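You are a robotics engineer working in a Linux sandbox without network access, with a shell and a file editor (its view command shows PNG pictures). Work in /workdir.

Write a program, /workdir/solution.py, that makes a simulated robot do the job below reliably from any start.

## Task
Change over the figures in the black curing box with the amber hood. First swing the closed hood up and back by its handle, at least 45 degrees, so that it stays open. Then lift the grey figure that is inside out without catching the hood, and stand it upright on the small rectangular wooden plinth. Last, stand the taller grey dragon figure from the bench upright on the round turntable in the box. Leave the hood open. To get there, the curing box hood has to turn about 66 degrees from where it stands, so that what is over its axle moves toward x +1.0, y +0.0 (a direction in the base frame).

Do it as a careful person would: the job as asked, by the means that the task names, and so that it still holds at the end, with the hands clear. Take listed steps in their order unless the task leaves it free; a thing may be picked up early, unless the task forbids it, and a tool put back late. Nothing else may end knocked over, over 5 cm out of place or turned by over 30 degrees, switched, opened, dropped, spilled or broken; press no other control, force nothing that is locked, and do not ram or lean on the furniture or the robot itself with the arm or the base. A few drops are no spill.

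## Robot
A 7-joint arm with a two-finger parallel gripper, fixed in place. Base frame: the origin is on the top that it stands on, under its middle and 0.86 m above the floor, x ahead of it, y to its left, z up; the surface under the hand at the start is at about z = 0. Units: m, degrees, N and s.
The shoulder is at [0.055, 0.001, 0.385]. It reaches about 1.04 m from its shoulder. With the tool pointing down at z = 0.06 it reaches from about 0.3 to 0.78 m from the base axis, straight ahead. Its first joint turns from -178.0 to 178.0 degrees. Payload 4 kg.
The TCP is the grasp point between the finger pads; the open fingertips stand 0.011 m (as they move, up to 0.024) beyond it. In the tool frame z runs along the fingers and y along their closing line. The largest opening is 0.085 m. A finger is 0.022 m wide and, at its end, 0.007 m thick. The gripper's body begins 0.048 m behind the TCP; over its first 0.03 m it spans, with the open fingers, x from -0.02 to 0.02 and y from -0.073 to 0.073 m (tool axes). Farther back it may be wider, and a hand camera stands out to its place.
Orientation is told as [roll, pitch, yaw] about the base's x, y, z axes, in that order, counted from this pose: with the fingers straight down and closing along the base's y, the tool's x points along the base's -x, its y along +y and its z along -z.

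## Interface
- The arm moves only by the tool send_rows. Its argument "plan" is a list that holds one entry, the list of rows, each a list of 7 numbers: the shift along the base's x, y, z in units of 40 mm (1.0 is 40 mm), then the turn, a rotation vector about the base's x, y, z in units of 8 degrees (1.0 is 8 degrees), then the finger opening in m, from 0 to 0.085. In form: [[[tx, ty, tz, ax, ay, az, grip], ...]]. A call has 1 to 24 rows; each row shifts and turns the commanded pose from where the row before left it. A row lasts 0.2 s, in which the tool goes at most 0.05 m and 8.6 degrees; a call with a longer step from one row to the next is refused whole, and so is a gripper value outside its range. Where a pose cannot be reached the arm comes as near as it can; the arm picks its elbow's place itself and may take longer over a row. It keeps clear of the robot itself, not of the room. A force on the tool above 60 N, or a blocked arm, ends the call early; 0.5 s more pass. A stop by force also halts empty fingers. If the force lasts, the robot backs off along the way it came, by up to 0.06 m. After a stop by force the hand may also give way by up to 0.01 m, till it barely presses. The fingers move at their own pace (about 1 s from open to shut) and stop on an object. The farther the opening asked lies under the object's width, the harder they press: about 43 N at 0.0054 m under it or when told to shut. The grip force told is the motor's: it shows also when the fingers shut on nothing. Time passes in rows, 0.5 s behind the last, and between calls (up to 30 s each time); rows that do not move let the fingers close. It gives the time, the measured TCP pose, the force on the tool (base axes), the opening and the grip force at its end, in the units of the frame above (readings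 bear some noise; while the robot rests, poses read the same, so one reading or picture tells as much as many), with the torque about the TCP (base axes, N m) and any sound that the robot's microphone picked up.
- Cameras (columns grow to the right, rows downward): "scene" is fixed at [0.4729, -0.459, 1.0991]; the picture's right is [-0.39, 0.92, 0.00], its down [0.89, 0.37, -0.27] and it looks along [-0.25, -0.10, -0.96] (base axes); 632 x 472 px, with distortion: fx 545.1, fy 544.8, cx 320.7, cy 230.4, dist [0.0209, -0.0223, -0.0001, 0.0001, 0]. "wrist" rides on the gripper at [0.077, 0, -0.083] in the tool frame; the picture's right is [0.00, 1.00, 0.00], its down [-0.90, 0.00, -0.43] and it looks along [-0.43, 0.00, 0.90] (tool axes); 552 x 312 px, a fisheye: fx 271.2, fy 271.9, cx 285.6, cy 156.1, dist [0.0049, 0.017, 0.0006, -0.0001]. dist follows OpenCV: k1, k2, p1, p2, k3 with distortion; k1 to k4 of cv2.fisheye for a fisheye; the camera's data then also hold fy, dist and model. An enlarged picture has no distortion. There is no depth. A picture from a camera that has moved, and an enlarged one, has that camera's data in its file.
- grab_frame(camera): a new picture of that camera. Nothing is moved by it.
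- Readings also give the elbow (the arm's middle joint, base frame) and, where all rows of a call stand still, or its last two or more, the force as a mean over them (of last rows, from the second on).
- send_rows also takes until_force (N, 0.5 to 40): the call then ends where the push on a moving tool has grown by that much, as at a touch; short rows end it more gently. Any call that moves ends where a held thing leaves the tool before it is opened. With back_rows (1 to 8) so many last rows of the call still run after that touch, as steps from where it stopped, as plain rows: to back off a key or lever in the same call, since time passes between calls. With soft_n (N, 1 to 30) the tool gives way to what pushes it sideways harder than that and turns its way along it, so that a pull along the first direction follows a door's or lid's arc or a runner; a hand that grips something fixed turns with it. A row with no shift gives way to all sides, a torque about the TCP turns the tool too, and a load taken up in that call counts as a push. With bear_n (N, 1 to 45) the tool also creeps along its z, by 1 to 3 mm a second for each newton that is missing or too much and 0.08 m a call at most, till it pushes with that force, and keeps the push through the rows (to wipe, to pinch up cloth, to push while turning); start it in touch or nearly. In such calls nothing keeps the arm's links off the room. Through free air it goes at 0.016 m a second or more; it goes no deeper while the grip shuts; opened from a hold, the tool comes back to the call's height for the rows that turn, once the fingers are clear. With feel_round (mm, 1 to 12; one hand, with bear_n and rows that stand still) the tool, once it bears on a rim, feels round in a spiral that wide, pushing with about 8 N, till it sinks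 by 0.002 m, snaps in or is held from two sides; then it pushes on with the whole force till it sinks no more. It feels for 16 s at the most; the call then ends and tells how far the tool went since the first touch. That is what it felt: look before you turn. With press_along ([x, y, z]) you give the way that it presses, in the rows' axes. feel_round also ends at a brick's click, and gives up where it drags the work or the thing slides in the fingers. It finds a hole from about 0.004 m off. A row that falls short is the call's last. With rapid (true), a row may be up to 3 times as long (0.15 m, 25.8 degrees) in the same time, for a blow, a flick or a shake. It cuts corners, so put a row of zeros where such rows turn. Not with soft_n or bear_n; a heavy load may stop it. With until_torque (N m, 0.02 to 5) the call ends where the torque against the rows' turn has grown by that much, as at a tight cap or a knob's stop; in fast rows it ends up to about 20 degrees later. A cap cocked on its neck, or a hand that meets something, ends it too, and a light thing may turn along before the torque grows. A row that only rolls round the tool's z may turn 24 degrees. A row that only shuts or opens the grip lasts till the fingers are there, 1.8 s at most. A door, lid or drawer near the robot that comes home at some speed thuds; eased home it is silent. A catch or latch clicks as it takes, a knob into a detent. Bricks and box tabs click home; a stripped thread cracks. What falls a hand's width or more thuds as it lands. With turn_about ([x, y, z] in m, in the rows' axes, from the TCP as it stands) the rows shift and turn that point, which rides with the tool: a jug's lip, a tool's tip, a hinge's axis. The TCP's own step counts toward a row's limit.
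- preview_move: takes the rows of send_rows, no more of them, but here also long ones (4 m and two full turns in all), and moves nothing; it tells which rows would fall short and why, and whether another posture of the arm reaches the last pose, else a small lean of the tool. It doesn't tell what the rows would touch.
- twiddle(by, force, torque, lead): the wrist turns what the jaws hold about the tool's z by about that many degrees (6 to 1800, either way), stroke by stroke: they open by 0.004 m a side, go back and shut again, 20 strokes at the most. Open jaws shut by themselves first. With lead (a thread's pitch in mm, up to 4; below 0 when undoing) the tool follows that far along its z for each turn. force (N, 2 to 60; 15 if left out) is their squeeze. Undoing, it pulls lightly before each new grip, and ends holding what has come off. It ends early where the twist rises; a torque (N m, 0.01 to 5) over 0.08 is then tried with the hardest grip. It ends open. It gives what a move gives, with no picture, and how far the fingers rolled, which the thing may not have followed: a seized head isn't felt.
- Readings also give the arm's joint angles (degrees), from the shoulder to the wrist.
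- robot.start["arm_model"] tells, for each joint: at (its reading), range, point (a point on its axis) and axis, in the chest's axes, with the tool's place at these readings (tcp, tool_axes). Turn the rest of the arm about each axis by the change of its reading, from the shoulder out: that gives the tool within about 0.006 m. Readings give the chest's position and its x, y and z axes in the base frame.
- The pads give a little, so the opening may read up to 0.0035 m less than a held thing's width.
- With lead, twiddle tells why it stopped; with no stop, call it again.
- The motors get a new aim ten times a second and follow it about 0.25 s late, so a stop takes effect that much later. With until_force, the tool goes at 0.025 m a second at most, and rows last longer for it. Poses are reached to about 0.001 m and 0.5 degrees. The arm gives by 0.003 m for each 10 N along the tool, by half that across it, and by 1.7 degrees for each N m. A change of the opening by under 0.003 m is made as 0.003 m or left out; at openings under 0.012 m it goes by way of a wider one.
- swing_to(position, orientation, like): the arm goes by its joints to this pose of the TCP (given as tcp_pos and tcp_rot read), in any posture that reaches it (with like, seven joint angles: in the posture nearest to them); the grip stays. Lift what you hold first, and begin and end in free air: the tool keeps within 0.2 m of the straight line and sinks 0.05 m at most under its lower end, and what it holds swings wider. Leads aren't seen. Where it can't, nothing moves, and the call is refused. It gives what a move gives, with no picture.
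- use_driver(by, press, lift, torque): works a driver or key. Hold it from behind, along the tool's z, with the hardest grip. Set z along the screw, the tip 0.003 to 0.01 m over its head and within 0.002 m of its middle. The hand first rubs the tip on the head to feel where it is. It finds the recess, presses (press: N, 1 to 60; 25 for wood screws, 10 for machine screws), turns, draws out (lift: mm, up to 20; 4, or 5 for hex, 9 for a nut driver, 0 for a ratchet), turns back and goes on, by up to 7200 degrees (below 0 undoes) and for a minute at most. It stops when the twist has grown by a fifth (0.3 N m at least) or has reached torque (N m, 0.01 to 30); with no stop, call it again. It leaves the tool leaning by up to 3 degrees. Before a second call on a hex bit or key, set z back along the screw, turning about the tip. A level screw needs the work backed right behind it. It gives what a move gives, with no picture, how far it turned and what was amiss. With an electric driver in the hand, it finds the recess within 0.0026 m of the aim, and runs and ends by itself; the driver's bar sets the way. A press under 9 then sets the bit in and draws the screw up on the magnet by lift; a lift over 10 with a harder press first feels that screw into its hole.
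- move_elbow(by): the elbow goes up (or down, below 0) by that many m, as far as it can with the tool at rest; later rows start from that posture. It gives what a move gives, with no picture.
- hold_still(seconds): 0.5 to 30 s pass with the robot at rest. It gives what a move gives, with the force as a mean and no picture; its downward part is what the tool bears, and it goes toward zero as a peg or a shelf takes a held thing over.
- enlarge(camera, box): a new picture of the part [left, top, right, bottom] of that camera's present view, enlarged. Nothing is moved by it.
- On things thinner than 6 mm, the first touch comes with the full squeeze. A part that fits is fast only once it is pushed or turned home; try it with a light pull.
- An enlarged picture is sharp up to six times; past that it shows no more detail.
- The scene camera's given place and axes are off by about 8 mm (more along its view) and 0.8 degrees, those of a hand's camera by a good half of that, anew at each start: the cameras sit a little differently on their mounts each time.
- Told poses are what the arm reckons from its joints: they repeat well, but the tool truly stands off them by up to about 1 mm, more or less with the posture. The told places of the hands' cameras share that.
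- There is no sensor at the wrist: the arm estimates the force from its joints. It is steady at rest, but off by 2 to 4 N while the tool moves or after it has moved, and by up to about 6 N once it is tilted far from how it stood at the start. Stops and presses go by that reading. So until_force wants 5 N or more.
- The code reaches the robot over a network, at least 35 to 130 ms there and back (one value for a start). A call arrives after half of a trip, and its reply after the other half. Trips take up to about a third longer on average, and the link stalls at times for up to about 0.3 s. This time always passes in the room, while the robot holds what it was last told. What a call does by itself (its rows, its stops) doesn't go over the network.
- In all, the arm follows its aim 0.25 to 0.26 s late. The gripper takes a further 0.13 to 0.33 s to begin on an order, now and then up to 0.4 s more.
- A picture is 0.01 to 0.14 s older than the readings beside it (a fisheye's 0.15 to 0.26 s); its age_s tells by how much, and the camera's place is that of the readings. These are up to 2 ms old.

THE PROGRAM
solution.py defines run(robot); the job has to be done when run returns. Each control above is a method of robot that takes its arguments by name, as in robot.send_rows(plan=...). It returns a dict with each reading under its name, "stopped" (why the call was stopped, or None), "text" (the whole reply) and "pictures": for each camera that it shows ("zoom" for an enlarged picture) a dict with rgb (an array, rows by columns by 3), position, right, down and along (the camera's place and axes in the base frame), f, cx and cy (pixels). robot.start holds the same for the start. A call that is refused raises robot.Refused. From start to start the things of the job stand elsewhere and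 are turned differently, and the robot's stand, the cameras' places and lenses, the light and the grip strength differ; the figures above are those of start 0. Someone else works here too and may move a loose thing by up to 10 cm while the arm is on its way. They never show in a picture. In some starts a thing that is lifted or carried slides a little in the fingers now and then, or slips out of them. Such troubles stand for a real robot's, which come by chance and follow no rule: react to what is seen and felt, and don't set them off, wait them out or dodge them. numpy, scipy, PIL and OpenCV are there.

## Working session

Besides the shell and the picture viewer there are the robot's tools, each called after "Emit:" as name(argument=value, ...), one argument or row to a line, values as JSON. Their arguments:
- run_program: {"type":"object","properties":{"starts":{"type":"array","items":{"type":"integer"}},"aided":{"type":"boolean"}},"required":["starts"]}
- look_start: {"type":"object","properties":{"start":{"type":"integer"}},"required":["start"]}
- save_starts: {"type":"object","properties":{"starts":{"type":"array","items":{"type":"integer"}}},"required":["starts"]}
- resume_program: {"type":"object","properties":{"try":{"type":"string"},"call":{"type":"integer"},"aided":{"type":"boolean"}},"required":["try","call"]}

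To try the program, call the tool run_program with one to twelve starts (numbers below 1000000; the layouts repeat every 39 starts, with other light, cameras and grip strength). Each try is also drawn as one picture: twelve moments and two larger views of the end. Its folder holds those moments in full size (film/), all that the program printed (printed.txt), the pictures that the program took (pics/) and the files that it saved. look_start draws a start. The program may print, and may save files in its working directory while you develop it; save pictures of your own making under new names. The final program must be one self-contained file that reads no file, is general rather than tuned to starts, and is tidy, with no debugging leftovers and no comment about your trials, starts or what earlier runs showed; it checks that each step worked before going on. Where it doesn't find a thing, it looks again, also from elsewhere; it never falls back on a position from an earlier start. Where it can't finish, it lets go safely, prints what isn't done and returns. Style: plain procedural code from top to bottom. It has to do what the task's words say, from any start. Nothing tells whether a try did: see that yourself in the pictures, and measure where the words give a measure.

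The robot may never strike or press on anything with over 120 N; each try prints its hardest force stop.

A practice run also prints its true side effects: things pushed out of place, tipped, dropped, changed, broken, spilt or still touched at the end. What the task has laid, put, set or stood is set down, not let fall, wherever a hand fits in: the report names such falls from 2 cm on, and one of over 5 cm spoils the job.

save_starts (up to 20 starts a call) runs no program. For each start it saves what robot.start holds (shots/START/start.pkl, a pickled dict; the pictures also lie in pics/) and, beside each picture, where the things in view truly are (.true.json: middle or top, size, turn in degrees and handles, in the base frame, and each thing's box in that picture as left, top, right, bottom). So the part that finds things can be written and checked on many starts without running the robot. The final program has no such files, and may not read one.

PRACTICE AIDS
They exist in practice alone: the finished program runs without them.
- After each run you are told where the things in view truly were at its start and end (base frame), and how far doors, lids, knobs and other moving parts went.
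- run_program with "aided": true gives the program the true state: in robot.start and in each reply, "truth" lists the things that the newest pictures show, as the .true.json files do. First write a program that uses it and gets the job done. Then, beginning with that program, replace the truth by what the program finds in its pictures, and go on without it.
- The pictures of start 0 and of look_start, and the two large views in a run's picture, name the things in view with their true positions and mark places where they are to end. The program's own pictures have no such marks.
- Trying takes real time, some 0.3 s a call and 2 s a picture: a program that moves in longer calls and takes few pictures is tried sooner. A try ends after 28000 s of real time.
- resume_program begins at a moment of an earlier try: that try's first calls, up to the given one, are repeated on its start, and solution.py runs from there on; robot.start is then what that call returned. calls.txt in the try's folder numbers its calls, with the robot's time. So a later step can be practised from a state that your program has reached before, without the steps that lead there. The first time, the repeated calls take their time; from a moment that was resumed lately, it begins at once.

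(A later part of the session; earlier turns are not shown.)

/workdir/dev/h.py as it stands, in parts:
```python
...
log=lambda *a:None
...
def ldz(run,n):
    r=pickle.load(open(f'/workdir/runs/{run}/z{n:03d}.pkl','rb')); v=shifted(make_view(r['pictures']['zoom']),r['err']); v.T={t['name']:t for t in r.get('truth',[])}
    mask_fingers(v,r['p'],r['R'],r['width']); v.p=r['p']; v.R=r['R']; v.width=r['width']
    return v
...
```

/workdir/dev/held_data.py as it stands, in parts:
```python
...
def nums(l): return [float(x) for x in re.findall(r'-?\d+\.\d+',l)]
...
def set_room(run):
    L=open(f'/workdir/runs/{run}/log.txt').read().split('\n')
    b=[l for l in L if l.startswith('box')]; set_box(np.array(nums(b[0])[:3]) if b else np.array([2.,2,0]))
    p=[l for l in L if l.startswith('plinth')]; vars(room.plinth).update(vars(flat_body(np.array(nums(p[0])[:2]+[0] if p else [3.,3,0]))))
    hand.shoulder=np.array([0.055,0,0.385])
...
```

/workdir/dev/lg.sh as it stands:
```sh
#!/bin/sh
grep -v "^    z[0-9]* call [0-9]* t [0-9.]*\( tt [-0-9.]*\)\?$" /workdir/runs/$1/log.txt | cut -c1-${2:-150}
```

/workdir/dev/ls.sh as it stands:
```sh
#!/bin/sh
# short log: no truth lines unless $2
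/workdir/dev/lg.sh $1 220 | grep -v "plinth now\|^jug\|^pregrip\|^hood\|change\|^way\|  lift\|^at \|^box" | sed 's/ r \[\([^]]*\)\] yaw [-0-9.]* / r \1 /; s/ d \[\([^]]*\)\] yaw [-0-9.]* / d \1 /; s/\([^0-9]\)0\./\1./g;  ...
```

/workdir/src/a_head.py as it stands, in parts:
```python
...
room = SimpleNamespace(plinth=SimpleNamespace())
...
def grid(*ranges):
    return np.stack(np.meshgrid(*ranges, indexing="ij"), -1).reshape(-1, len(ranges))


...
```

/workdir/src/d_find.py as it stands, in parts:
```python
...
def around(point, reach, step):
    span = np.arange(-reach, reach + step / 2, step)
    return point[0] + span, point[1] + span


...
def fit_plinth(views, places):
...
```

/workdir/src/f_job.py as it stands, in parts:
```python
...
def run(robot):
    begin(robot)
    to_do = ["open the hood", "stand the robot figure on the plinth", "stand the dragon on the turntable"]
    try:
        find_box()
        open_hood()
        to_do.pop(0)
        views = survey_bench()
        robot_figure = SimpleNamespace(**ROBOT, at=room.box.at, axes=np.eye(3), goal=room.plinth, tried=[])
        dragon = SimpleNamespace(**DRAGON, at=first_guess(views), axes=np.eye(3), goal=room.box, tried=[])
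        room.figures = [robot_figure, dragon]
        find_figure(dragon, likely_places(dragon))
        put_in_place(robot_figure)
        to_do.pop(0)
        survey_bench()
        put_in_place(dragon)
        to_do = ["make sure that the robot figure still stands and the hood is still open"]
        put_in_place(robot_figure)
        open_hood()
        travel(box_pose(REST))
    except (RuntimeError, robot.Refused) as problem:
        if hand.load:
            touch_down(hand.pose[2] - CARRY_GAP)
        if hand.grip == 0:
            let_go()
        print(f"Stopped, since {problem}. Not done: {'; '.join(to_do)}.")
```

Emit:
run_program(
  starts=[60,67,69,74,75,77,79,83],
  aided=true,
)

```text
start 60: the program ran to its end; ended at 425 s after 350 calls; force stops 0; side effects: none; picture: runs/028_start60/film.png
truly, at the start (base frame, m): curing box hood middle [0.464, -0.69, 0.125], turned to -0.0 degrees (shut 0.0, open 85.0); statue plinth middle [0.206, -0.631, 0.013], turned 145.0 degrees; raw dragon casting middle [0.042, -0.678, 0.053], turned -23.0 degrees; water jug middle [0.145, -0.38, 0.073], turned -90.0 degrees
truly, at the end (base frame, m): curing box hood middle [0.603, -0.69, 0.158], turned to 71.2 degrees (shut 0.0, open 85.0); raw robot casting middle [0.206, -0.63, 0.061], turned -24.0 degrees; statue plinth middle [0.206, -0.631, 0.013], turned 145.0 degrees; raw dragon casting middle [0.464, -0.691, 0.101], turned -20.0 degrees; curing box turntable top top [0.465, -0.69, 0.048], turned -90.0 degrees; water jug middle [0.145, -0.38, 0.073], turned -90.0 degrees; curing box start button middle [0.32, -0.62, 0.043], slid to -0.0 (shut 0.0, open 0.002); ultrasonic bath start button middle [0.392, -0.415, 0.103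], slid to -0.0 (shut 0.0, open 0.002); ultrasonic bath time knob middle [0.39, -0.36, 0.109], turned to 0.0 degrees (shut 0.0, open 60.0); cleaning tank middle [0.52, -0.42, 0.118], turned 0.0 degrees; curing box turntable middle [0.465, -0.69, 0.045], turned to 0.3 degrees (shut 0.0, open 360.0)
truly, parts that move: curing box hood turns from 0 (shut) to 85 (open) degrees: -0 at the start, -0 to 73 on the way, 71.2 at the end; ultrasonic bath start button slides from 0 (shut) to 2 (open) mm: -0 at the start, -0 to -0 on the way, -0 at the end; ultrasonic bath time knob turns from 0 (shut) to 60 (open) degrees: 0 at the start, 0 to 0 on the way, 0 at the end; curing box start button slides from 0 (shut) to 2 (open) mm: -0 at the start, -0 to -0 on the way, -0 at the end; paint mixer shake button slides from 0 (shut) to 2 (open) mm: -0 at the start, -0 to -0 on the way, -0 at the end; badge press lever turns from 0 (shut) to 35 (open) degrees: -0 at the start, -0 to -0 on the way, -0 at the end; paint mixer spinning cup turns from 0 (shut) to 360 (open) degrees: 0 at the start, 0 to 0 on the way, 0 at the end; badge press ram slides from 0 (shut) to 87 (open) mm: -0 at the start, -0 to -0 on the way, -0 at the end

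start 67: the program ran to its end; ended at 298 s after 220 calls; force stops 0; side effects: none; picture: runs/028_start67/film.png
truly, at the start (base frame, m): curing box hood middle [0.464, -0.64, 0.125], turned to -0.0 degrees (shut 0.0, open 85.0); statue plinth middle [0.078, -0.621, 0.013], turned 95.0 degrees; raw dragon casting middle [0.183, -0.528, 0.053], turned -176.0 degrees; ultrasonic bath time knob middle [0.39, -0.31, 0.109], turned to 0.0 degrees (shut 0.0, open 60.0); ultrasonic bath start button middle [0.392, -0.365, 0.103], slid to -0.0 (shut 0.0, open 0.002); cleaning tank middle [0.52, -0.37, 0.118], turned 0.0 degrees; resin casting manual middle [0.533, -0.014, 0.455], turned -90.0 degrees; turntable manual middle [0.54, 0.004, 0.455], turned -90.0 degrees; drum tuning manual middle [0.537, 0.022, 0.455], turned -90.0 degrees; water jug middle [0.145, -0.33, 0.073], turned -90.0 degrees; patch wiring manual middle [0.542, 0.04, 0.455], turned -90.0 degrees; curing box start button middle [0.32, -0.57, 0.043], slid to -0.0 (shut 0.0, open 0.002); room acoustics manual middle [0.532, 0.058, 0.455], turned -90.0 degrees; pickup winder zero button middle [0.325, -0.078, 0.063], slid to -0.0 (shut 0.0, open 0.002)
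truly, at the end (base frame, m): curing box hood middle [0.606, -0.64, 0.157], turned to 72.4 degrees (shut 0.0, open 85.0); raw robot casting middle [0.079, -0.621, 0.061], turned 176.0 degrees; statue plinth middle [0.078, -0.621, 0.013], turned 95.0 degrees; raw dragon casting middle [0.466, -0.64, 0.101], turned 4.0 degrees; curing box turntable top top [0.465, -0.64, 0.048], turned -100.0 degrees; water jug middle [0.145, -0.33, 0.073], turned -90.0 degrees; curing box start button middle [0.32, -0.57, 0.043], slid to -0.0 (shut 0.0, open 0.002); ultrasonic bath start button middle [0.392, -0.365, 0.103], slid to -0.0 (shut 0.0, open 0.002); ultrasonic bath time knob middle [0.39, -0.31, 0.109], turned to 0.0 degrees (shut 0.0, open 60.0); cleaning tank middle [0.52, -0.37, 0.118], turned 0.0 degrees; curing box turntable middle [0.465, -0.64, 0.045], turned to 9.8 degrees (shut 0.0, open 360.0)
truly, parts that move: curing box hood turns from 0 (shut) to 85 (open) degrees: -0 at the start, -0 to 74.2 on the way, 72.4 at the end; ultrasonic bath time knob turns from 0 (shut) to 60 (open) degrees: 0 at the start, 0 to 0 on the way, 0 at the end; ultrasonic bath start button slides from 0 (shut) to 2 (open) mm: -0 at the start, -0 to -0 on the way, -0 at the end; curing box start button slides from 0 (shut) to 2 (open) mm: -0 at the start, -0 to -0 on the way, -0 at the end; pickup winder zero button slides from 0 (shut) to 2 (open) mm: -0 at the start, -0 to -0 on the way, -0 at the end; pickup winder wire spool turns from 0 (shut) to 360 (open) degrees: 0 at the start, 0 to 0 on the way, 0 at the end; paint mixer shake button slides from 0 (shut) to 2 (open) mm: -0 at the start, -0 to -0 on the way, -0 at the end; badge press lever turns from 0 (shut) to 35 (open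) degrees: -0 at the start, -0 to -0 on the way, -0 at the end

start 69: the program ran to its end; ended at 342 s after 253 calls; force stops 0; side effects: none; picture: runs/028_start69/film.png
truly, at the start (base frame, m): curing box hood middle [0.464, -0.64, 0.125], turned to -0.0 degrees (shut 0.0, open 85.0); statue plinth middle [0.042, -0.505, 0.013], turned -90.0 degrees; raw dragon casting middle [0.19, -0.527, 0.053], turned -146.0 degrees; water jug middle [0.145, -0.33, 0.073], turned -90.0 degrees
truly, at the end (base frame, m): curing box hood middle [0.603, -0.64, 0.158], turned to 70.9 degrees (shut 0.0, open 85.0); raw robot casting middle [0.041, -0.506, 0.061], turned 159.0 degrees; statue plinth middle [0.042, -0.505, 0.013], turned -90.0 degrees; raw dragon casting middle [0.463, -0.642, 0.101], turned 0.0 degrees; curing box turntable top top [0.465, -0.64, 0.048], turned -87.0 degrees; water jug middle [0.145, -0.33, 0.073], turned -90.0 degrees; curing box start button middle [0.32, -0.57, 0.043], slid to -0.0 (shut 0.0, open 0.002); ultrasonic bath start button middle [0.392, -0.365, 0.103], slid to -0.0 (shut 0.0, open 0.002); bright paint pot middle [0.239, -0.77, 0.023], turned 0.0 degrees; cleaning tank middle [0.52, -0.37, 0.118], turned 0.0 degrees; curing box turntable middle [0.465, -0.64, 0.045], turned to -3.3 degrees (shut 0.0, open 360.0); sponge middle [0.019, -0.77, 0.016]
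truly, parts that move: curing box hood turns from 0 (shut) to 85 (open) degrees: -0 at the start, -0 to 73 on the way, 70.9 at the end; ultrasonic bath start button slides from 0 (shut) to 2 (open) mm: -0 at the start, -0 to -0 on the way, -0 at the end; ultrasonic bath time knob turns from 0 (shut) to 60 (open) degrees: 0 at the start, 0 to 0 on the way, 0 at the end; curing box start button slides from 0 (shut) to 2 (open) mm: -0 at the start, -0 to -0 on the way, -0 at the end; pickup winder wire spool turns from 0 (shut) to 360 (open) degrees: 0 at the start, 0 to 0 on the way, 0 at the end; paint mixer shake button slides from 0 (shut) to 2 (open) mm: -0 at the start, -0 to -0 on the way, -0 at the end; badge press lever turns from 0 (shut) to 35 (open) degrees: -0 at the start, -0 to -0 on the way, -0 at the end; paint mixer spinning cup turns from 0 (shut) to 360 (open) degrees: 0 at the start, 0 to 0 on the way, 0 at the end

start 74: the program ran to its end; ended at 296 s after 222 calls; force stops 0; side effects: none; picture: runs/028_start74/film.png
truly, at the start (base frame, m): curing box hood middle [0.464, -0.64, 0.125], turned to -0.0 degrees (shut 0.0, open 85.0); statue plinth middle [0.107, -0.78, 0.013], turned -29.0 degrees; raw dragon casting middle [-0.006, -0.351, 0.053], turned 64.0 degrees; water jug middle [0.145, -0.33, 0.073], turned -90.0 degrees
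truly, at the end (base frame, m): curing box hood middle [0.606, -0.64, 0.157], turned to 72.4 degrees (shut 0.0, open 85.0); raw robot casting middle [0.108, -0.782, 0.061], turned -39.0 degrees; statue plinth middle [0.107, -0.78, 0.013], turned -29.0 degrees; raw dragon casting middle [0.468, -0.641, 0.101], turned 4.0 degrees; curing box turntable top top [0.465, -0.64, 0.048], turned -89.0 degrees; water jug middle [0.145, -0.33, 0.073], turned -90.0 degrees; curing box start button middle [0.32, -0.57, 0.043], slid to -0.0 (shut 0.0, open 0.002); ultrasonic bath start button middle [0.392, -0.365, 0.103], slid to -0.0 (shut 0.0, open 0.002); ultrasonic bath time knob middle [0.39, -0.31, 0.109], turned to 0.0 degrees (shut 0.0, open 60.0); bright paint pot middle [0.211, -0.77, 0.023], turned 0.0 degrees; cleaning tank middle [0.52, -0.37, 0.118], turned 0.0 degrees; curing box turntable middle [0.465, -0.64, 0.045], turned to -1.5 degrees (shut 0.0, open 360.0)
truly, parts that move: curing box hood turns from 0 (shut) to 85 (open) degrees: -0 at the start, -0 to 74.2 on the way, 72.4 at the end; ultrasonic bath start button slides from 0 (shut) to 2 (open) mm: -0 at the start, -0 to -0 on the way, -0 at the end; ultrasonic bath time knob turns from 0 (shut) to 60 (open) degrees: 0 at the start, 0 to 0 on the way, 0 at the end; curing box start button slides from 0 (shut) to 2 (open) mm: -0 at the start, -0 to -0 on the way, -0 at the end; pickup winder wire spool turns from 0 (shut) to 360 (open) degrees: 0 at the start, 0 to 0 on the way, 0 at the end; paint mixer shake button slides from 0 (shut) to 2 (open) mm: -0 at the start, -0 to -0 on the way, -0 at the end; paint mixer spinning cup turns from 0 (shut) to 360 (open) degrees: 0 at the start, 0 to 0 on the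 way, 0 at the end; badge press lever turns from 0 (shut) to 35 (open) degrees: -0 at the start, -0 to -0 on the way, -0 at the end

start 75: the program ran to its end; ended at 320 s after 238 calls; force stops 0; side effects: none; picture: runs/028_start75/film.png
truly, at the start (base frame, m): curing box hood middle [0.464, -0.64, 0.125], turned to -0.0 degrees (shut 0.0, open 85.0); statue plinth middle [0.167, -0.864, 0.013], turned -103.0 degrees; raw dragon casting middle [0.044, -0.757, 0.053], turned 10.0 degrees; water jug middle [0.145, -0.33, 0.073], turned -90.0 degrees
truly, at the end (base frame, m): curing box hood middle [0.604, -0.64, 0.158], turned to 71.5 degrees (shut 0.0, open 85.0); raw robot casting middle [0.163, -0.869, 0.061], turned -7.0 degrees; statue plinth middle [0.167, -0.864, 0.013], turned -103.0 degrees; raw dragon casting middle [0.466, -0.643, 0.101], turned 33.0 degrees; curing box turntable top top [0.465, -0.64, 0.048], turned -92.0 degrees; water jug middle [0.145, -0.33, 0.073], turned -90.0 degrees; curing box start button middle [0.32, -0.57, 0.043], slid to -0.0 (shut 0.0, open 0.002); ultrasonic bath start button middle [0.392, -0.365, 0.103], slid to -0.0 (shut 0.0, open 0.002); ultrasonic bath time knob middle [0.39, -0.31, 0.109], turned to 0.0 degrees (shut 0.0, open 60.0); cleaning tank middle [0.52, -0.37, 0.118], turned 0.0 degrees; curing box turntable middle [0.465, -0.64, 0.045], turned to 2.0 degrees (shut 0.0, open 360.0)
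truly, parts that move: curing box hood turns from 0 (shut) to 85 (open) degrees: -0 at the start, -0 to 73.5 on the way, 71.5 at the end; ultrasonic bath start button slides from 0 (shut) to 2 (open) mm: -0 at the start, -0 to -0 on the way, -0 at the end; ultrasonic bath time knob turns from 0 (shut) to 60 (open) degrees: 0 at the start, 0 to 0 on the way, 0 at the end; curing box start button slides from 0 (shut) to 2 (open) mm: -0 at the start, -0 to -0 on the way, -0 at the end; pickup winder wire spool turns from 0 (shut) to 360 (open) degrees: 0 at the start, 0 to 0 on the way, 0 at the end; paint mixer shake button slides from 0 (shut) to 2 (open) mm: -0 at the start, -0 to -0 on the way, -0 at the end; paint mixer spinning cup turns from 0 (shut) to 360 (open) degrees: 0 at the start, 0 to 0 on the way, 0 at the end; badge press lever turns from 0 (shut) to 35 (open) degrees: -0 at the start, -0 to -0 on the way, -0 at the end

start 77: the program ran to its end; ended at 331 s after 252 calls; force stops 0; side effects: none; picture: runs/028_start77/film.png
truly, at the start (base frame, m): curing box hood middle [0.464, -0.64, 0.125], turned to -0.0 degrees (shut 0.0, open 85.0); statue plinth middle [0.127, -0.687, 0.013], turned 1.0 degrees; raw dragon casting middle [0.012, -0.418, 0.053], turned 46.0 degrees; resin casting manual middle [0.533, -0.014, 0.455], turned -90.0 degrees; turntable manual middle [0.54, 0.004, 0.455], turned -90.0 degrees; drum tuning manual middle [0.537, 0.022, 0.455], turned -90.0 degrees; patch wiring manual middle [0.542, 0.04, 0.455], turned -90.0 degrees; room acoustics manual middle [0.532, 0.058, 0.455], turned -90.0 degrees; mic placement manual middle [0.532, 0.076, 0.455], turned -90.0 degrees; ultrasonic bath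 time knob middle [0.39, -0.31, 0.109], turned to 0.0 degrees (shut 0.0, open 60.0); valve data manual middle [0.541, 0.094, 0.455], turned -90.0 degrees; tape deck manual middle [0.537, 0.112, 0.455], turned -90.0 degrees; soldering station heat knob middle [0.433, 0.105, 0.245], turned to -0.0 degrees (shut 0.0, open 270.0); ultrasonic bath start button middle [0.392, -0.365, 0.103], slid to -0.0 (shut 0.0, open 0.002); cleaning tank middle [0.52, -0.37, 0.118], turned 0.0 degrees; pickup winder zero button middle [0.325, -0.078, 0.063], slid to -0.0 (shut 0.0, open 0.002)
truly, at the end (base frame, m): curing box hood middle [0.602, -0.64, 0.158], turned to 70.8 degrees (shut 0.0, open 85.0); raw robot casting middle [0.127, -0.688, 0.061], turned 171.0 degrees; statue plinth middle [0.127, -0.687, 0.013], turned 1.0 degrees; raw dragon casting middle [0.465, -0.641, 0.101], turned 7.0 degrees; curing box turntable top top [0.465, -0.64, 0.048], turned -96.0 degrees; water jug middle [0.145, -0.33, 0.073], turned -90.0 degrees; curing box start button middle [0.32, -0.57, 0.043], slid to -0.0 (shut 0.0, open 0.002); ultrasonic bath start button middle [0.392, -0.365, 0.103], slid to -0.0 (shut 0.0, open 0.002); bright paint pot middle [0.251, -0.77, 0.023], turned 0.0 degrees; cleaning tank middle [0.52, -0.37, 0.118], turned 0.0 degrees; curing box turntable middle [0.465, -0.64, 0.045], turned to 6.4 degrees (shut 0.0, open 360.0); sponge middle [0.031, -0.77, 0.016]
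truly, parts that move: curing box hood turns from 0 (shut) to 85 (open) degrees: -0 at the start, -0 to 73.2 on the way, 70.8 at the end; ultrasonic bath time knob turns from 0 (shut) to 60 (open) degrees: 0 at the start, 0 to 0 on the way, 0 at the end; soldering station heat knob turns from 0 (shut) to 270 (open) degrees: -0 at the start, -0 to -0 on the way, -0 at the end; ultrasonic bath start button slides from 0 (shut) to 2 (open) mm: -0 at the start, -0 to -0 on the way, -0 at the end; pickup winder zero button slides from 0 (shut) to 2 (open) mm: -0 at the start, -0 to -0 on the way, -0 at the end; curing box start button slides from 0 (shut) to 2 (open) mm: -0 at the start, -0 to -0 on the way, -0 at the end; paint mixer shake button slides from 0 (shut) to 2 (open) mm: -0 at the start, -0 to -0 on the way, -0 at the end; badge press lever turns from 0 (shut) to 35 (open) degrees: -0 at the start, -0 to -0 on the way, -0 at the end

start 79: the program ran to its end; ended at 270 s after 208 calls; force stops 0; side effects: none; picture: runs/028_start79/film.png
truly, at the start (base frame, m): curing box hood middle [0.464, -0.64, 0.125], turned to -0.0 degrees (shut 0.0, open 85.0); statue plinth middle [0.061, -0.551, 0.013], turned -75.0 degrees; raw dragon casting middle [0.185, -0.478, 0.053], turned -42.0 degrees; ultrasonic bath time knob middle [0.39, -0.31, 0.109], turned to 0.0 degrees (shut 0.0, open 60.0); ultrasonic bath start button middle [0.392, -0.365, 0.103], slid to -0.0 (shut 0.0, open 0.002); cleaning tank middle [0.52, -0.37, 0.118], turned 0.0 degrees; resin casting manual middle [0.533, -0.014, 0.455], turned -90.0 degrees; drum tuning manual middle [0.537, 0.022, 0.455], turned -90.0 degrees; curing box start button middle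 [0.32, -0.57, 0.043], slid to -0.0 (shut 0.0, open 0.002); water jug middle [0.145, -0.33, 0.073], turned -90.0 degrees; room acoustics manual middle [0.532, 0.058, 0.455], turned -90.0 degrees
truly, at the end (base frame, m): curing box hood middle [0.606, -0.64, 0.157], turned to 72.8 degrees (shut 0.0, open 85.0); raw robot casting middle [0.053, -0.547, 0.061], turned -5.0 degrees; statue plinth middle [0.061, -0.551, 0.013], turned -75.0 degrees; raw dragon casting middle [0.469, -0.638, 0.101], turned -147.0 degrees; curing box turntable top top [0.465, -0.64, 0.048], turned -96.0 degrees; water jug middle [0.145, -0.33, 0.073], turned -90.0 degrees; curing box start button middle [0.32, -0.57, 0.043], slid to -0.0 (shut 0.0, open 0.002); ultrasonic bath start button middle [0.392, -0.365, 0.103], slid to -0.0 (shut 0.0, open 0.002); ultrasonic bath time knob middle [0.39, -0.31, 0.109], turned to 0.0 degrees (shut 0.0, open 60.0); bright paint pot middle [0.245, -0.77, 0.023], turned 0.0 degrees; cleaning tank middle [0.52, -0.37, 0.118], turned 0.0 degrees; curing box turntable middle [0.465, -0.64, 0.045], turned to 5.7 degrees (shut 0.0, open 360.0); sponge middle [0.025, -0.77, 0.016]
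truly, parts that move: curing box hood turns from 0 (shut) to 85 (open) degrees: -0 at the start, -0 to 74.4 on the way, 72.8 at the end; ultrasonic bath time knob turns from 0 (shut) to 60 (open) degrees: 0 at the start, 0 to 0 on the way, 0 at the end; ultrasonic bath start button slides from 0 (shut) to 2 (open) mm: -0 at the start, -0 to -0 on the way, -0 at the end; curing box start button slides from 0 (shut) to 2 (open) mm: -0 at the start, -0 to -0 on the way, -0 at the end; paint mixer shake button slides from 0 (shut) to 2 (open) mm: -0 at the start, -0 to -0 on the way, -0 at the end; badge press lever turns from 0 (shut) to 35 (open) degrees: -0 at the start, -0 to -0 on the way, -0 at the end; paint mixer spinning cup turns from 0 (shut) to 360 (open) degrees: 0 at the start, 0 to 0 on the way, 0 at the end; badge press ram slides from 0 (shut) to 87 (open) mm: -0 at the start, -0 to -0 on the way, -0 at the end

start 83: the program ran to its end; ended at 566 s after 392 calls; force stops 0; side effects: none; picture: runs/028_start83/film.png
truly, at the start (base frame, m): curing box hood middle [0.464, -0.64, 0.125], turned to -0.0 degrees (shut 0.0, open 85.0); statue plinth middle [0.11, -0.724, 0.013], turned -178.0 degrees; raw dragon casting middle [0.153, -0.822, 0.053], turned 5.0 degrees
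truly, at the end (base frame, m): curing box hood middle [0.605, -0.64, 0.158], turned to 71.8 degrees (shut 0.0, open 85.0); raw robot casting middle [0.111, -0.726, 0.061], turned -97.0 degrees; statue plinth middle [0.109, -0.724, 0.013], turned -178.0 degrees; raw dragon casting middle [0.465, -0.64, 0.101], turned -4.0 degrees; curing box turntable top top [0.465, -0.64, 0.048], turned -92.0 degrees; water jug middle [0.145, -0.33, 0.073], turned -90.0 degrees; curing box start button middle [0.32, -0.57, 0.043], slid to -0.0 (shut 0.0, open 0.002); ultrasonic bath start button middle [0.392, -0.365, 0.103], slid to -0.0 (shut 0.0, open 0.002); ultrasonic bath time knob middle [0.39, -0.31, 0.109], turned to 0.0 degrees (shut 0.0, open 60.0); cleaning tank middle [0.52, -0.37, 0.118], turned 0.0 degrees; curing box turntable middle [0.465, -0.64, 0.045], turned to 1.9 degrees (shut 0.0, open 360.0)
truly, parts that move: curing box hood turns from 0 (shut) to 85 (open) degrees: -0 at the start, -0 to 73.9 on the way, 71.8 at the end; ultrasonic bath start button slides from 0 (shut) to 2 (open) mm: -0 at the start, -0 to -0 on the way, -0 at the end; ultrasonic bath time knob turns from 0 (shut) to 60 (open) degrees: 0 at the start, 0 to 0 on the way, 0 at the end; curing box start button slides from 0 (shut) to 2 (open) mm: -0 at the start, -0 to -0 on the way, -0 at the end; paint mixer shake button slides from 0 (shut) to 2 (open) mm: -0 at the start, -0 to -0 on the way, -0 at the end; badge press lever turns from 0 (shut) to 35 (open) degrees: -0 at the start, -0 to -0 on the way, -0 at the end; paint mixer spinning cup turns from 0 (shut) to 360 (open) degrees: 0 at the start, 0 to 0 on the way, 0 at the end; badge press ram slides from 0 (shut) to 87 (open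) mm: -0 at the start, -0 to -0 on the way, -0 at the end
```

```bash
cd /workdir; for s in 60 67 69 74 75 77 79 83; do echo "== $s $(cat runs/028_start$s/printed.txt)"; dev/ls.sh 028_start$s | grep -v "^lying\|^end\|^closed\|^grasp\|^ h(\|!elbow 2" | sed 's/robot figure/R/; s/dragon/D/; s/^fit //' | cut -c1-100 | tr '\n' '|'; echo; done
```

```text
== 60 
plinth [.205 -.63 .0] .84|D [.184 -1.044 85.8] .31 .91|D [.356 -.982 262.5] .08 .32|D [.35 -.898 292.05] .35 .48|D [.283 -.888 139.95] .18 .53|D [.054 -.855 321.75] .02 .27|D [.3 -1.151 118.5] .14 .34|D [.301 -1.064 301.95] .12 .33|D [.296 -.887 130.5] .14 .5|D [.055 -.854 222.3] .03 .31|D [.311 -.746 209.7] .18 .43|D [.238 -.629 216.0] .18 .38|D [.042 -.678 -25.5] .69 1.3|R [.458 -.714 -25.05] .68 1.05|last look .31|INJ plinth [.007 -.041 .0]|touch 0 .0159|R [.211 -.668 -25.05] .79 1.37|plinth [.206 -.631 .0] .67|R [.211 -.668 336.0] .8 1.4|last look .41|touch 0 .0159|R [.206 -.631 336.0] .76 1.35|plinth [.205 -.63 .0] .81|D [.041 -.678 337.5] .76 1.37|INJ D [.007 -.041 .0]|last look .16|plinth [.206 -.63 .0] .8|D [.041 -.678 342.75] .73 1.38|last look .62|touch 0 .0304|D [.463 -.692 -19.2] .63 .98|R [.206 -.631 -22.5] .77 1.36|
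== 67 
plinth [.079 -.62 .0] .85|D [.183 -.527 185.55] .82 1.44|R [.464 -.667 190.8] .7 1.01|last look .34|INJ plinth [-.014 .057 .0]|touch -2 .016|R [.079 -.62 170.7] .72 1.3|plinth [.079 -.621 .0] .7|D [.183 -.527 184.8] .83 1.46|INJ D [-.014 .057 .0]|last look .08|plinth [.079 -.62 .0] .7|D [.183 -.527 182.25] .81 1.43|D [.183 -.527 184.95] .82 1.43|last look .72|touch -1 .0301|D [.465 -.639 360.45] .64 .96|R [.079 -.62 171.0] .71 1.29|
== 69 
plinth [.041 -.506 .0] .85|D [.189 -.528 213.0] .8 1.4|R [.473 -.661 119.25] .75 1.14|last look .27|INJ plinth [.003 .049 .0]|  !stop 79 stopped in row 15: the held thing left the tool; the commanded pose is now the measured o|loose grip .019 [[.33 -.7 .04]]|touch 2 .0164|plinth [.041 -.505 .0] .85|R [.33 -.687 157.5] .74 1.0|last look .19|touch 1 .016|R [.04 -.506 159.45] .56 1.12|plinth [.041 -.505 .0] .81|D [.189 -.528 211.95] .8 1.41|INJ D [-.024 -.04 .0]|last look .12|plinth [.041 -.505 .0] .79|D [.189 -.528 216.3] .69 1.3|last look .65|touch -1 .0304|D [.461 -.644 359.55] .58 .89|R [.04 -.506 159.3] .77 1.36|
== 74 
plinth [.107 -.78 .0] .89|D [-.006 -.351 66.3] .79 1.43|R [.455 -.635 330.75] .72 1.1|last look .36|INJ plinth [-.011 .035 .0]|touch -1 .0161|R [.108 -.783 321.0] .75 1.3|plinth [.107 -.781 .0] .83|D [-.006 -.351 65.25] .75 1.38|INJ D [.06 -.08 .0]|last look .0|plinth [.106 -.782 .0] .82|D [-.006 -.352 68.25] .61 1.23|D [-.006 -.352 64.95] .75 1.37|last look .7|touch 0 .0301|D [.467 -.643 362.55] .56 .88|R [.108 -.783 320.55] .78 1.32|
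== 75 
plinth [.168 -.865 .0] .76|D [.043 -.757 375.0] .78 1.39|R [.46 -.654 101.25] .76 1.13|last look .4|INJ plinth [.001 .045 .0]|touch -1 .0623|R [.162 -.869 346.05] .63 1.07|plinth [.168 -.866 .0] .64|D [.043 -.757 370.95] .66 1.28|INJ D [.087 .006 .0]|last look .0|plinth [.168 -.866 .0] .65|D [.048 -.758 17.25] .52 1.11|D [.043 -.757 370.95] .81 1.42|last look .76|touch 0 .05|D [.466 -.642 31.5] .58 .94|R [.162 -.869 345.45] .65 1.1|
== 77 
plinth [.128 -.687 .0] .85|D [.012 -.417 47.55] .76 1.34|R [.451 -.646 180.0] .76 1.15|last look .39|INJ plinth [.044 .005 .0]|touch -1 .016|R [.168 -.682 171.0] .72 1.25|plinth [.128 -.687 .0] .69|R [.169 -.682 177.45] .74 1.25|last look .47|touch 0 .016|R [.128 -.688 180.45] .71 1.29|plinth [.128 -.687 .0] .81|D [.012 -.417 46.8] .76 1.34|INJ D [.044 .005 .0]|last look .06|plinth [.128 -.687 .0] .81|D [.012 -.418 48.75] .78 1.4|last look .71|touch 0 .0303|D [.465 -.641 4.95] .57 .87|R [.128 -.688 181.5] .68 1.24|
== 79 
plinth [.063 -.552 .0] .84|D [.187 -.479 318.45] .76 1.37|R [.459 -.625 357.0] .74 1.04|last look .38|INJ plinth [.003 -.045 .0]|touch -3 .0163|R [.055 -.549 349.5] .76 1.29|plinth [.063 -.552 .0] .82|D [.187 -.479 318.0] .75 1.37|INJ D [.003 -.045 .0]|last look .16|plinth [.063 -.552 .0] .82|D [.187 -.479 322.8] .68 1.32|last look .68|touch 0 .0488|D [.471 -.639 216.45] .51 .98|R [.055 -.548 -4.5] .71 1.25|
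== 83 
plinth [.11 -.727 .0] .78|D [.152 -.823 9.0] .62 1.19|R [.476 -.621 258.0] .62 .96|last look .3|INJ plinth [-.067 .03 .0]|  !stop 83 stopped in row 9: the held thing left the tool; the commanded pose is now the measured on|plinth [.11 -.726 .0] .79|R [.214 -.682 30.0] .38 .8|last look .36|touch -4 .0515|plinth [.109 -.727 .0] .78|R [.161 -.625 292.2] .73 1.29|last look .44|plinth [.109 -.727 .0] .8|R [.162 -.626 285.0] .77 1.34|last look .47|touch 0 .0611|R [.11 -.726 260.25] .73 1.25|plinth [.11 -.727 .0] .74|D [.153 -.823 7.5] .65 1.21|INJ D [-.004 -.062 .0]|last look .24|plinth [.11 -.726 .0] .74|D [.152 -.823 13.5] .64 1.19|D [.152 -.823 11.7] .64 1.19|last look .7|  !stop 305 stopped in row 23: the held thing left the tool; the commanded pose is now the measured |loose grip .012 [[.21 -.6 .0]]|touch 7 .0052|touch 7 .0052|plinth [.11 -.726 .0] .75|D [.224 -.555 164.25] .73 1.32|last look .68|touch 2 .0312|D [.464 -.641 -.75] .55 .87|R [.11 -.726 257.25] .73 1.26|
```

```bash
cd /workdir/dev; cat > t34.py <<'E'
from h import *
import re,os
from held_data import set_room,nums
for run in sorted(os.listdir('/workdir/runs')):
    if run<'027' or not os.path.exists(f'/workdir/runs/{run}/log.txt'): continue
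    L=open(f'/workdir/runs/{run}/log.txt').read().split('\n'); set_room(run); true=room.plinth.at.copy()
    out=[]; bel=true
    for i,l in enumerate(L):
        if l.startswith('INJ plinth'): bel=true+nums(l)[:3]
        if l.startswith('touch'): break
        if l.startswith('at '):
            n=int(L[i-1].split()[0][1:]); v=ldz(run,n)
            pl,r=fit_plinth([v],grid(*around(bel,0.11,0.012),[0.0]))
            out.append('d%d: e%d r%.2f'%(1000*np.linalg.norm((v.p-true)[:2]),1000*np.linalg.norm(pl.at-true),r))
    print(run,' | '.join(out))
E
python3 t34.py
```

```text
027_start60 d261: e155 r0.00 | d105: e87 r0.13 | d5: e1 r0.72
027_start62 d283: e155 r0.00 | d152: e98 r0.09 | d3: e0 r0.65
027_start63 d448: e155 r0.00 | d322: e155 r0.00 | d163: e120 r0.12 | d99: e70 r0.27 | d9: e2 r0.81
027_start64 d381: e155 r0.00 | d289: e155 r0.00 | d193: e142 r0.14 | d34: e1 r0.69 | d3: e2 r0.74
027_start65 d281: e155 r0.00 | d140: e106 r0.13 | d113: e64 r0.16 | d6: e1 r0.70
027_start66 d268: e155 r0.00 | d106: e100 r0.20 | d4: e2 r0.75
027_start67 d386: e155 r0.00 | d227: e146 r0.00 | d96: e74 r0.25 | d4: e2 r0.78
027_start68 d434: e155 r0.00 | d296: e155 r0.00 | d183: e132 r0.03 | d88: e163 r0.18 | d2: e1 r0.82
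027_start69 d456: e155 r0.00 | d317: e155 r0.00 | d180: e158 r0.12 | d109: e143 r0.20 | d2: e0 r0.74
027_start70 d422: e155 r0.00 | d289: e155 r0.00 | d128: e106 r0.23 | d2: e2 r0.81
027_start71 d387: e155 r0.00 | d231: e155 r0.00 | d198: e179 r0.18 | d125: e102 r0.22 | d5: e3 r0.53
027_start76 d451: e155 r0.00 | d284: e155 r0.00 | d117: e86 r0.13 | d4: e1 r0.79
028_start60 d263: e182 r0.00 | d106: e91 r0.18 | d37: e4 r0.40
028_start67 d384: e134 r0.00 | d222: e134 r0.00 | d79: e40 r0.25 | d58: e0 r0.77 | d2: e1 r0.79
028_start69 d456: e123 r0.00 | d327: e123 r0.00 | d350: e123 r0.00
028_start74 d374: e142 r0.00 | d223: e142 r0.04 | d121: e84 r0.38 | d37: e2 r0.72 | d1: e2 r0.71
028_start75 d357: e126 r0.00 | d304: e171 r0.01 | d327: e157 r0.02 | d380: e126 r0.00 | d380: e126 r0.00 | d287: e46 r0.26 | d163: e18 r0.65 | d108: e3 r0.82 | d7: e3 r0.55 | d2: e3 r0.75
028_start77 d322: e124 r0.00 | d165: e212 r0.20 | d38: e9 r0.43
028_start79 d399: e188 r0.00 | d252: e188 r0.00 | d125: e107 r0.14 | d40: e1 r0.67 | d7: e0 r0.78
028_start83 d377: e194 r0.00 | d223: e194 r0.00 | d150: e57 r0.04 | d114: e58 r0.19 | d106: e12 r0.35 | d118: e1 r0.70
```

```bash
cd /workdir; grep -h "plinth now" runs/02[5-7]*/log.txt | tr -d '[],' | awk '{d=sqrt($3*$3+$4*$4); if(d>6) print $3,$4,$6}' | sort -k3 -n | tr '\n' '|'; echo; grep -h "plinth now" runs/02[5-7]*/log.txt | wc -l; dev/ls.sh 028_start83 1 | sed -n '8,60p' | cut -c1-150
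```

```text
79.0 99.0 0.4|42.0 -43.0 0.41|79.0 84.0 0.41|43.0 -61.0 0.45|
125
    z022 r .476 -.62 .085 tilt 0 foot .048 d .153 -.822 .053 tilt 0 foot .0
 h(.94 .94 t0)
INJ plinth [-.067 .03 .0]
    z023 r .476 -.62 .096 tilt 0 foot .06 d .153 -.822 .053 tilt 0 foot .0
 h(.77 .77 t0)
    z024 r .317 -.646 .078 tilt 2 foot .04 d .153 -.822 .053 tilt 0 foot .0
 h(.04 .56 t3)
  !stop 83 stopped in row 9: the held thing left the tool; the commanded pose is now the measured one [.2401 -.6517 .1033] [-1.1 .
    z025 r .195 -.673 .018 tilt 107 foot -.022 d .153 -.822 .053 tilt 0 foot .0
plinth [.11 -.726 .0] .79
fit robot figure [.214 -.682 30.0] .38 .8
lying robot figure [.227 -.683 159.0 186.0] .37 .47
grasp [.214 -.679 .03 .0 -42.0 -21.0] rel 163 [2.97 3.19] [2.97]
last look .36
closed .0515 28.8
    z035 r .195 -.672 .018 tilt 108 foot -.021 d .153 -.822 .053 tilt 0 foot .0
 h(.51 .69 t110)
    z036 r .196 -.672 .03 tilt 108 foot -.009 d .153 -.822 .053 tilt 0 foot .0
 h(.95 .95 t110)
    z037 r .165 -.643 .063 tilt 108 foot .023 d .153 -.822 .053 tilt 0 foot .0
 h(.91 .91 t110)
    z038 r .156 -.63 .056 tilt 21 foot .011 d .153 -.822 .053 tilt 0 foot .0
 h(.42 .71 t26)
touch -4 .0515
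plinth [.109 -.727 .0] .78
fit robot figure [.161 -.625 292.2] .73 1.29
grasp [.159 -.622 .049 .0 -45.0 -56.0] rel -12 [1.35 1.38] [1.35]
last look .44
plinth [.109 -.727 .0] .8
fit robot figure [.162 -.626 285.0] .77 1.34
grasp [.159 -.626 .049 .0 -38.0 8.0] rel -83 [1.25 1.25] [1.25]
last look .47
closed .0611 28.8
    z056 r .162 -.625 .036 tilt 0 foot .0 d .153 -.822 .053 tilt 0 foot .0
 h(.97 .97 t0)
    z057 r .162 -.625 .048 tilt 0 foot .011 d .153 -.822 .053 tilt 0 foot .0
 h(.93 .93 t0)
    z058 r .111 -.726 .074 tilt 0 foot .037 d .153 -.822 .053 tilt 0 foot .0
 h(.76 .76 t0)
touch 0 .0611
fit robot figure [.11 -.726 260.25] .73 1.25
plinth [.11 -.727 .0] .74
fit dragon [.153 -.823 7.5] .65 1.21
INJ dragon [-.004 -.062 .0]
grasp [.138 -.878 .074 .0 -39.0 252.0] rel 116 [5.65 6.04] [5.65]
last look .24
plinth [.11 -.726 .0] .74
fit dragon [.152 -.823 13.5] .64 1.19
fit dragon [.152 -.823 11.7] .64 1.19
grasp [.141 -.817 .074 .0 -32.0 256.0] rel 116 [4.84 4.91] [4.84]
last look .7
closed .0481 23.6
    z082 r .111 -.726 .061 tilt 0 foot .025 d .155 -.822 .054 tilt 2 foot .0
```

View /workdir/runs/028_start83/film.png

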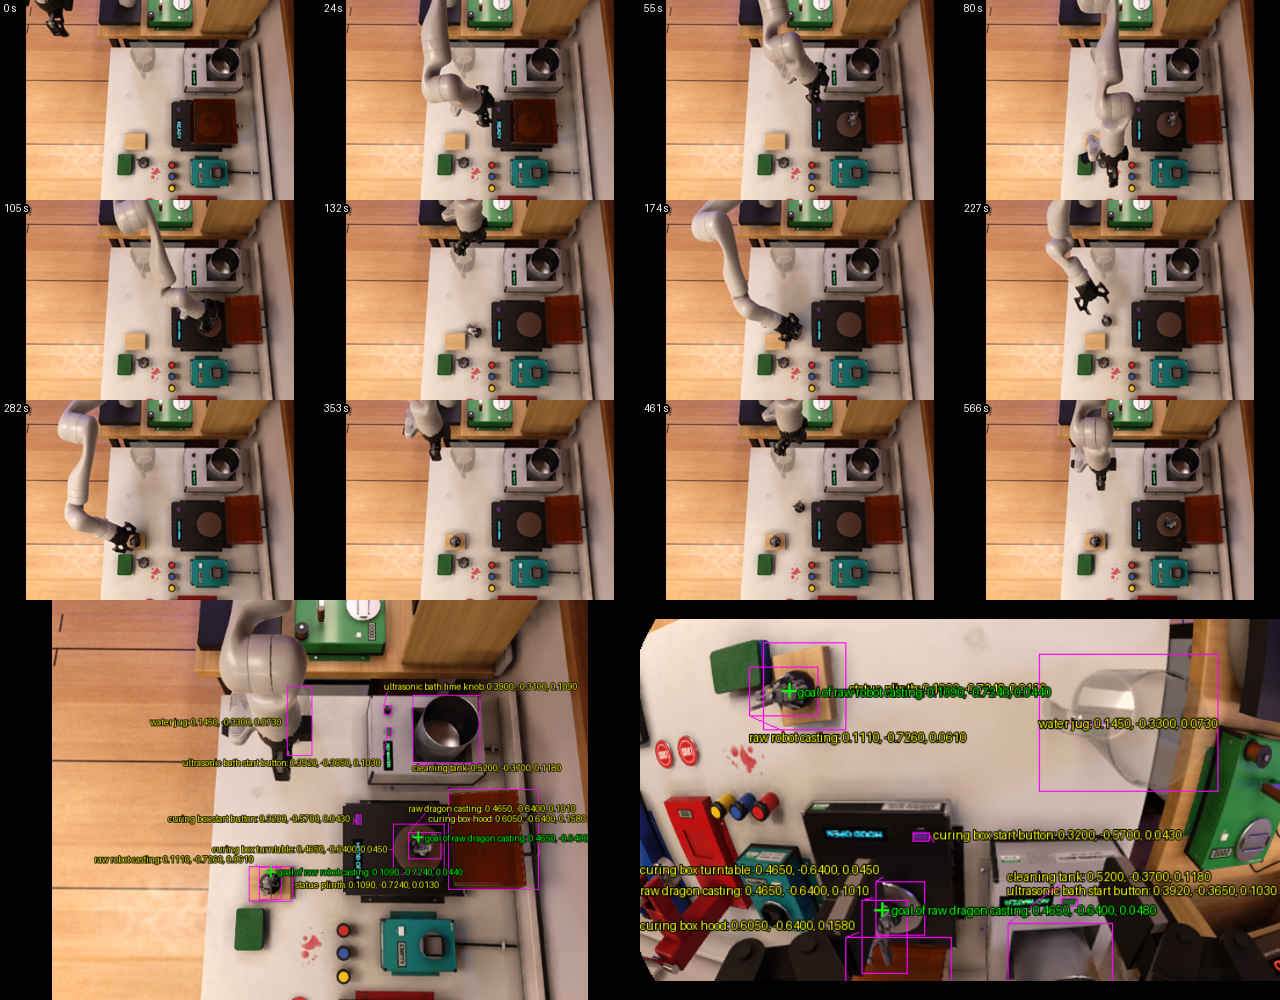

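```bash
cd /workdir; cat dev/t25.py | cut -c1-260; cat dev/lie.py | cut -c1-220; grep -B1 "^lying" runs/02[2-8]*/log.txt | grep "lying" | awk '$NF>0.36' | sed 's/runs.//; s/log.txt//' | cut -c1-120
```

```text
from lie import *
import sys,h
L=[]; h.log=lambda *a:L.append(a)
def mk(F,V=None): 
    o=[v.T[n] for v in V for n in v.T if n.startswith('raw') and ('dragon' in n)!=(F is DRAGON)]
    f=SimpleNamespace(**F); room.figures=[f,body(np.r_[o[0]['centre'][:2],max(o[0]['foot_top_z'][0],0)] if o else [9,9,9],None)]; return f
k=int(sys.argv[1]); ims=[]
def show(): return f"L{L[-2][-2:]} S{L[-1][-3:]}"
for run,name,n,c,t in lying()[k::2]:
    set_room(run); V=[ldz(run,n+j) for j in range(3)]; F=DRAGON if 'dragon' in name else ROBOT; t0=time.time()
    b=fit_figure(mk(F,V),V,c)
    print(run[9:],name[4],n,show(),'err',mm(L[-2][2]+L[-2][3]*(0.053 if F is DRAGON else 0.0365)-t['centre']).round(),round(time.time()-t0,1),flush=True)
for run in ('021_start22','021_start16')[k:k+1]:
    set_room(run); R=[]
    for n in range(36,78,3):
        V=[ldz(run,n+j) for j in range(3)]; c=np.mean([v.at for v in V],0); s=''
        for F in (DRAGON,ROBOT):
            b=fit_figure(mk(F,V),V,c); R.append(L[-2][-2:])
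    print('false',[r for r in R if r[0]>0.25 and r[1]>0.33],flush=True)
R=[]
for run in ['019_start1','019_start2','019_start5','019_start33','021_start10','021_start13','021_start34','021_start11'][k::2]:
    set_room(run); LL=open(f'/workdir/runs/{run}/log.txt').read().split('\n')
    for i,l in enumerate(LL):
        if l.startswith('fit'):
            n=int([x for x in LL[:i] if x.startswith('    z')][-1].split()[0][1:]); V=[ldz(run,n-j) for j in range(3)]; F=DRAGON if 'dragon' in l else ROBOT
            b=fit_figure(mk(F,V),V,np.array(nums(l)[:2]+[0])); R.append(F['name'][0]+('T ' if nums(l)[0]>0.4 else ' ')+show())
print('standing',' | '.join(R))
from held_data import *
def lying():
    out=[]
    for run in sorted(glob.glob('/workdir/runs/021*')):
        run=run.split('/')[-1]
        for l in open(f'/workdir/runs/{run}/log.txt'):
            m=re.match(r'LIE (raw \w+ casting) (\d+) (\[.*?\]) (.*)',l)
            if m:
                t=eval(m[4])
                if t['tilt']>80: out.append((run,m[1],int(m[2]),np.array(eval(m[3])),t))
    return out
if __name__=='__main__':
    ims=[]
    for run,name,n,c,t in lying()[::2]:
        set_room(run); V=[ldz(run,n+k) for k in range(3)]; print(run,name,n,t['tilt'],t['foot_top_z'],[np.linalg.norm((v.at-c)[:2]).round(3) for v in V])
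        v=V[1]; u=project(v,np.array(t['centre'])).astype(int); im=cv2.getRectSubPix(pic(v),(220,220),tuple(map(float,u))); ims.append(cv2.resize(im,(440,440),interpolation=cv2.INTER_CUBIC))
    mont(ims,4)
023_start34/:lying dragon [0.243, -0.429, 240.0, 26.4] 0.73 0.72
023_start34/:lying dragon [0.244, -0.428, 238.95, 22.5] 0.63 0.49
023_start34/:lying robot figure [0.119, -0.595, 12.0, 105.0] 0.6 0.45
023_start34/:lying robot figure [0.123, -0.593, 13.5, 271.5] 0.63 0.49
023_start34/:lying robot figure [0.119, -0.595, 14.25, 105.0] 0.57 0.59
023_start34/:lying dragon [0.244, -0.429, 240.0, 26.1] 0.7 0.68
024_start13/:lying dragon [0.118, -0.615, 198.0, 27.0] 0.71 0.63
024_start13/:lying dragon [0.117, -0.616, 198.0, 22.5] 0.63 0.54
024_start13/:lying robot figure [0.182, -0.509, 201.3, 135.0] 0.48 0.57
024_start13/:lying dragon [0.117, -0.616, 197.25, 29.4] 0.68 0.66
024_start13/:lying dragon [0.193, -0.596, 33.75, 274.5] -0.01 0.44
025_start12/:lying dragon [0.38, -0.575, 90.0, 93.0] 0.25 0.46
025_start12/:lying dragon [0.398, -0.494, -6.0, 75.0] -0.0 0.56
025_start12/:lying dragon [0.209, -0.914, 306.75, 304.5] 0.02 0.49
025_start12/:lying dragon [0.206, -0.914, 328.5, 279.6] 0.05 0.5
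025_start12/:lying dragon [0.27, -0.27, 90.0, 237.0] -0.01 0.41
025_start12/:lying dragon [0.292, -1.126, 175.95, 278.4] 0.5 0.44
025_start12/:lying dragon [0.185, -1.12, 87.75, 270.0] 0.58 0.42
028_start60/:lying dragon [0.184, -1.118, 85.5, 270.0] 0.5 0.45
028_start60/:lying dragon [0.277, -0.997, 330.45, 275.4] 0.57 0.37
028_start60/:lying dragon [0.282, -0.977, 329.25, 269.4] 0.35 0.44
028_start69/:lying robot figure [0.238, -0.764, 300.75, -44.1] 0.37 0.38
028_start75/:lying robot figure [0.159, -0.854, 298.5, 259.5] 0.41 0.41
028_start75/:lying robot figure [0.159, -0.854, 298.5, 259.5] 0.39 0.42
028_start83/:lying robot figure [0.227, -0.683, 159.0, 186.0] 0.37 0.47
```

```bash
cd /workdir; for r in runs/02[5-8]*; do awk -v r=$r '/^    z/{n++} /^box/{printf "%s:%d:%s ", substr(r,15), n, $5; exit}' $r/log.txt; done; echo; grep -h "^hood" runs/02[5-8]*/log.txt | awk '{k=($2>40); if(!(k in lo)||$3<lo[k])lo[k]=$3; if(k){if(!mn||$2<mn)mn=$2; if($2>mx)mx=$2} else if($2>mc)mc=$2} END{print "min rating closed",lo[0],"open",lo[1],"open angle",mn,mx,"closed max",mc}'; grep -h "^jug" runs/02[5-8]*/log.txt | awk '{print $2,$3,$NF}' | sort | uniq -c | sort -k4 -n | head -8;  grep -h "^plinth" runs/02[5-8]*/log.txt | awk '{print $NF}' | sort -n | head -5; ls shots | wc -l; ls shots/0; ls dev
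```

```text
0:7:0.9 12:7:0.92 14:7:0.91 15:7:0.9 2:7:0.89 3:7:0.94 43:7:0.9 45:7:0.85 46:7:0.92 47:7:0.93 56:7:0.92 57:7:0.9 58:7:0.93 59:7:0.85 60:7:0.92 62:7:0.93 63:7:0.9 64:7:0.93 65:7:0.91 66:7:0.91 67:7:0.94 68:7:0.91 69:7:0.91 70:7:0.91 71:7:0.89 76:7:0.89 60:7:0.93 67:7:0.93 69:7:0.91 74:7:0.94 75:7:0.89 77:7:0.94 79:7:0.91 83:7:0.9 
min rating closed 0.66 open 0.49 open angle 71.4 75.7 closed max 0.6
      1 [0.145, -0.366, 0.77
      1 [0.143, -0.316, 0.78
      1 [0.144, -0.317, 0.78
      1 [0.144, -0.364, 0.78
      1 [0.144, -0.365, 0.78
      1 [0.145, -0.315, 0.78
      1 [0.145, -0.316, 0.78
      1 [0.145, -0.367, 0.78
0.64
0.65
0.67
0.69
0.7
40
pics
start.pkl
acc.pkl
cal.pkl
dbg.py
ds.py
e1.py
e10.py
e2.py
e3.py
e4.py
e5.py
e6.py
e7.py
e8.py
e9.py
ed.py
g1.py
g2.py
g3.py
h.py
held_data.py
inj.py
kin.py
lg.sh
lib.py
lie.py
ls.sh
m0.png
m12.png
m18.png
m24.png
m30.png
m36.png
m6.png
mk.sh
mont.py
show.py
summ.py
t1.py
t10.py
t11.py
t12.py
t13.py
t14.py
t15.py
t16.py
t17.py
t18.py
t19.py
t2.py
t20.py
t21.py
t22.py
t23.py
t24.py
t25.py
t3.py
t30.py
t31.py
t32.py
t33.py
t34.py
t4.py
t5.py
t6.py
t7.py
t8.py
t9.py
tri.py
v.png
```

Emit:
save_starts(
  starts=[200,201,202,203,204,205,206,207,208,209,210,211,212,213,214,215,216,217,218,219],
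)

```text
shots/200: start.pkl, pics/000_scene.true.json, pics/000_wrist.true.json
shots/201: start.pkl, pics/000_scene.true.json, pics/000_wrist.true.json
shots/202: start.pkl, pics/000_scene.true.json, pics/000_wrist.true.json
shots/203: start.pkl, pics/000_scene.true.json, pics/000_wrist.true.json
shots/204: start.pkl, pics/000_scene.true.json, pics/000_wrist.true.json
shots/205: start.pkl, pics/000_scene.true.json, pics/000_wrist.true.json
shots/206: start.pkl, pics/000_scene.true.json, pics/000_wrist.true.json
shots/207: start.pkl, pics/000_scene.true.json, pics/000_wrist.true.json
shots/208: start.pkl, pics/000_scene.true.json, pics/000_wrist.true.json
shots/209: start.pkl, pics/000_scene.true.json, pics/000_wrist.true.json
shots/210: start.pkl, pics/000_scene.true.json, pics/000_wrist.true.json
shots/211: start.pkl, pics/000_scene.true.json, pics/000_wrist.true.json
shots/212: start.pkl, pics/000_scene.true.json, pics/000_wrist.true.json
shots/213: start.pkl, pics/000_scene.true.json, pics/000_wrist.true.json
shots/214: start.pkl, pics/000_scene.true.json, pics/000_wrist.true.json
shots/215: start.pkl, pics/000_scene.true.json, pics/000_wrist.true.json
shots/216: start.pkl, pics/000_scene.true.json, pics/000_wrist.true.json
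shots/217: start.pkl, pics/000_scene.true.json, pics/000_wrist.true.json
shots/218: start.pkl, pics/000_scene.true.json, pics/000_wrist.true.json
shots/219: start.pkl, pics/000_scene.true.json, pics/000_wrist.true.json
```

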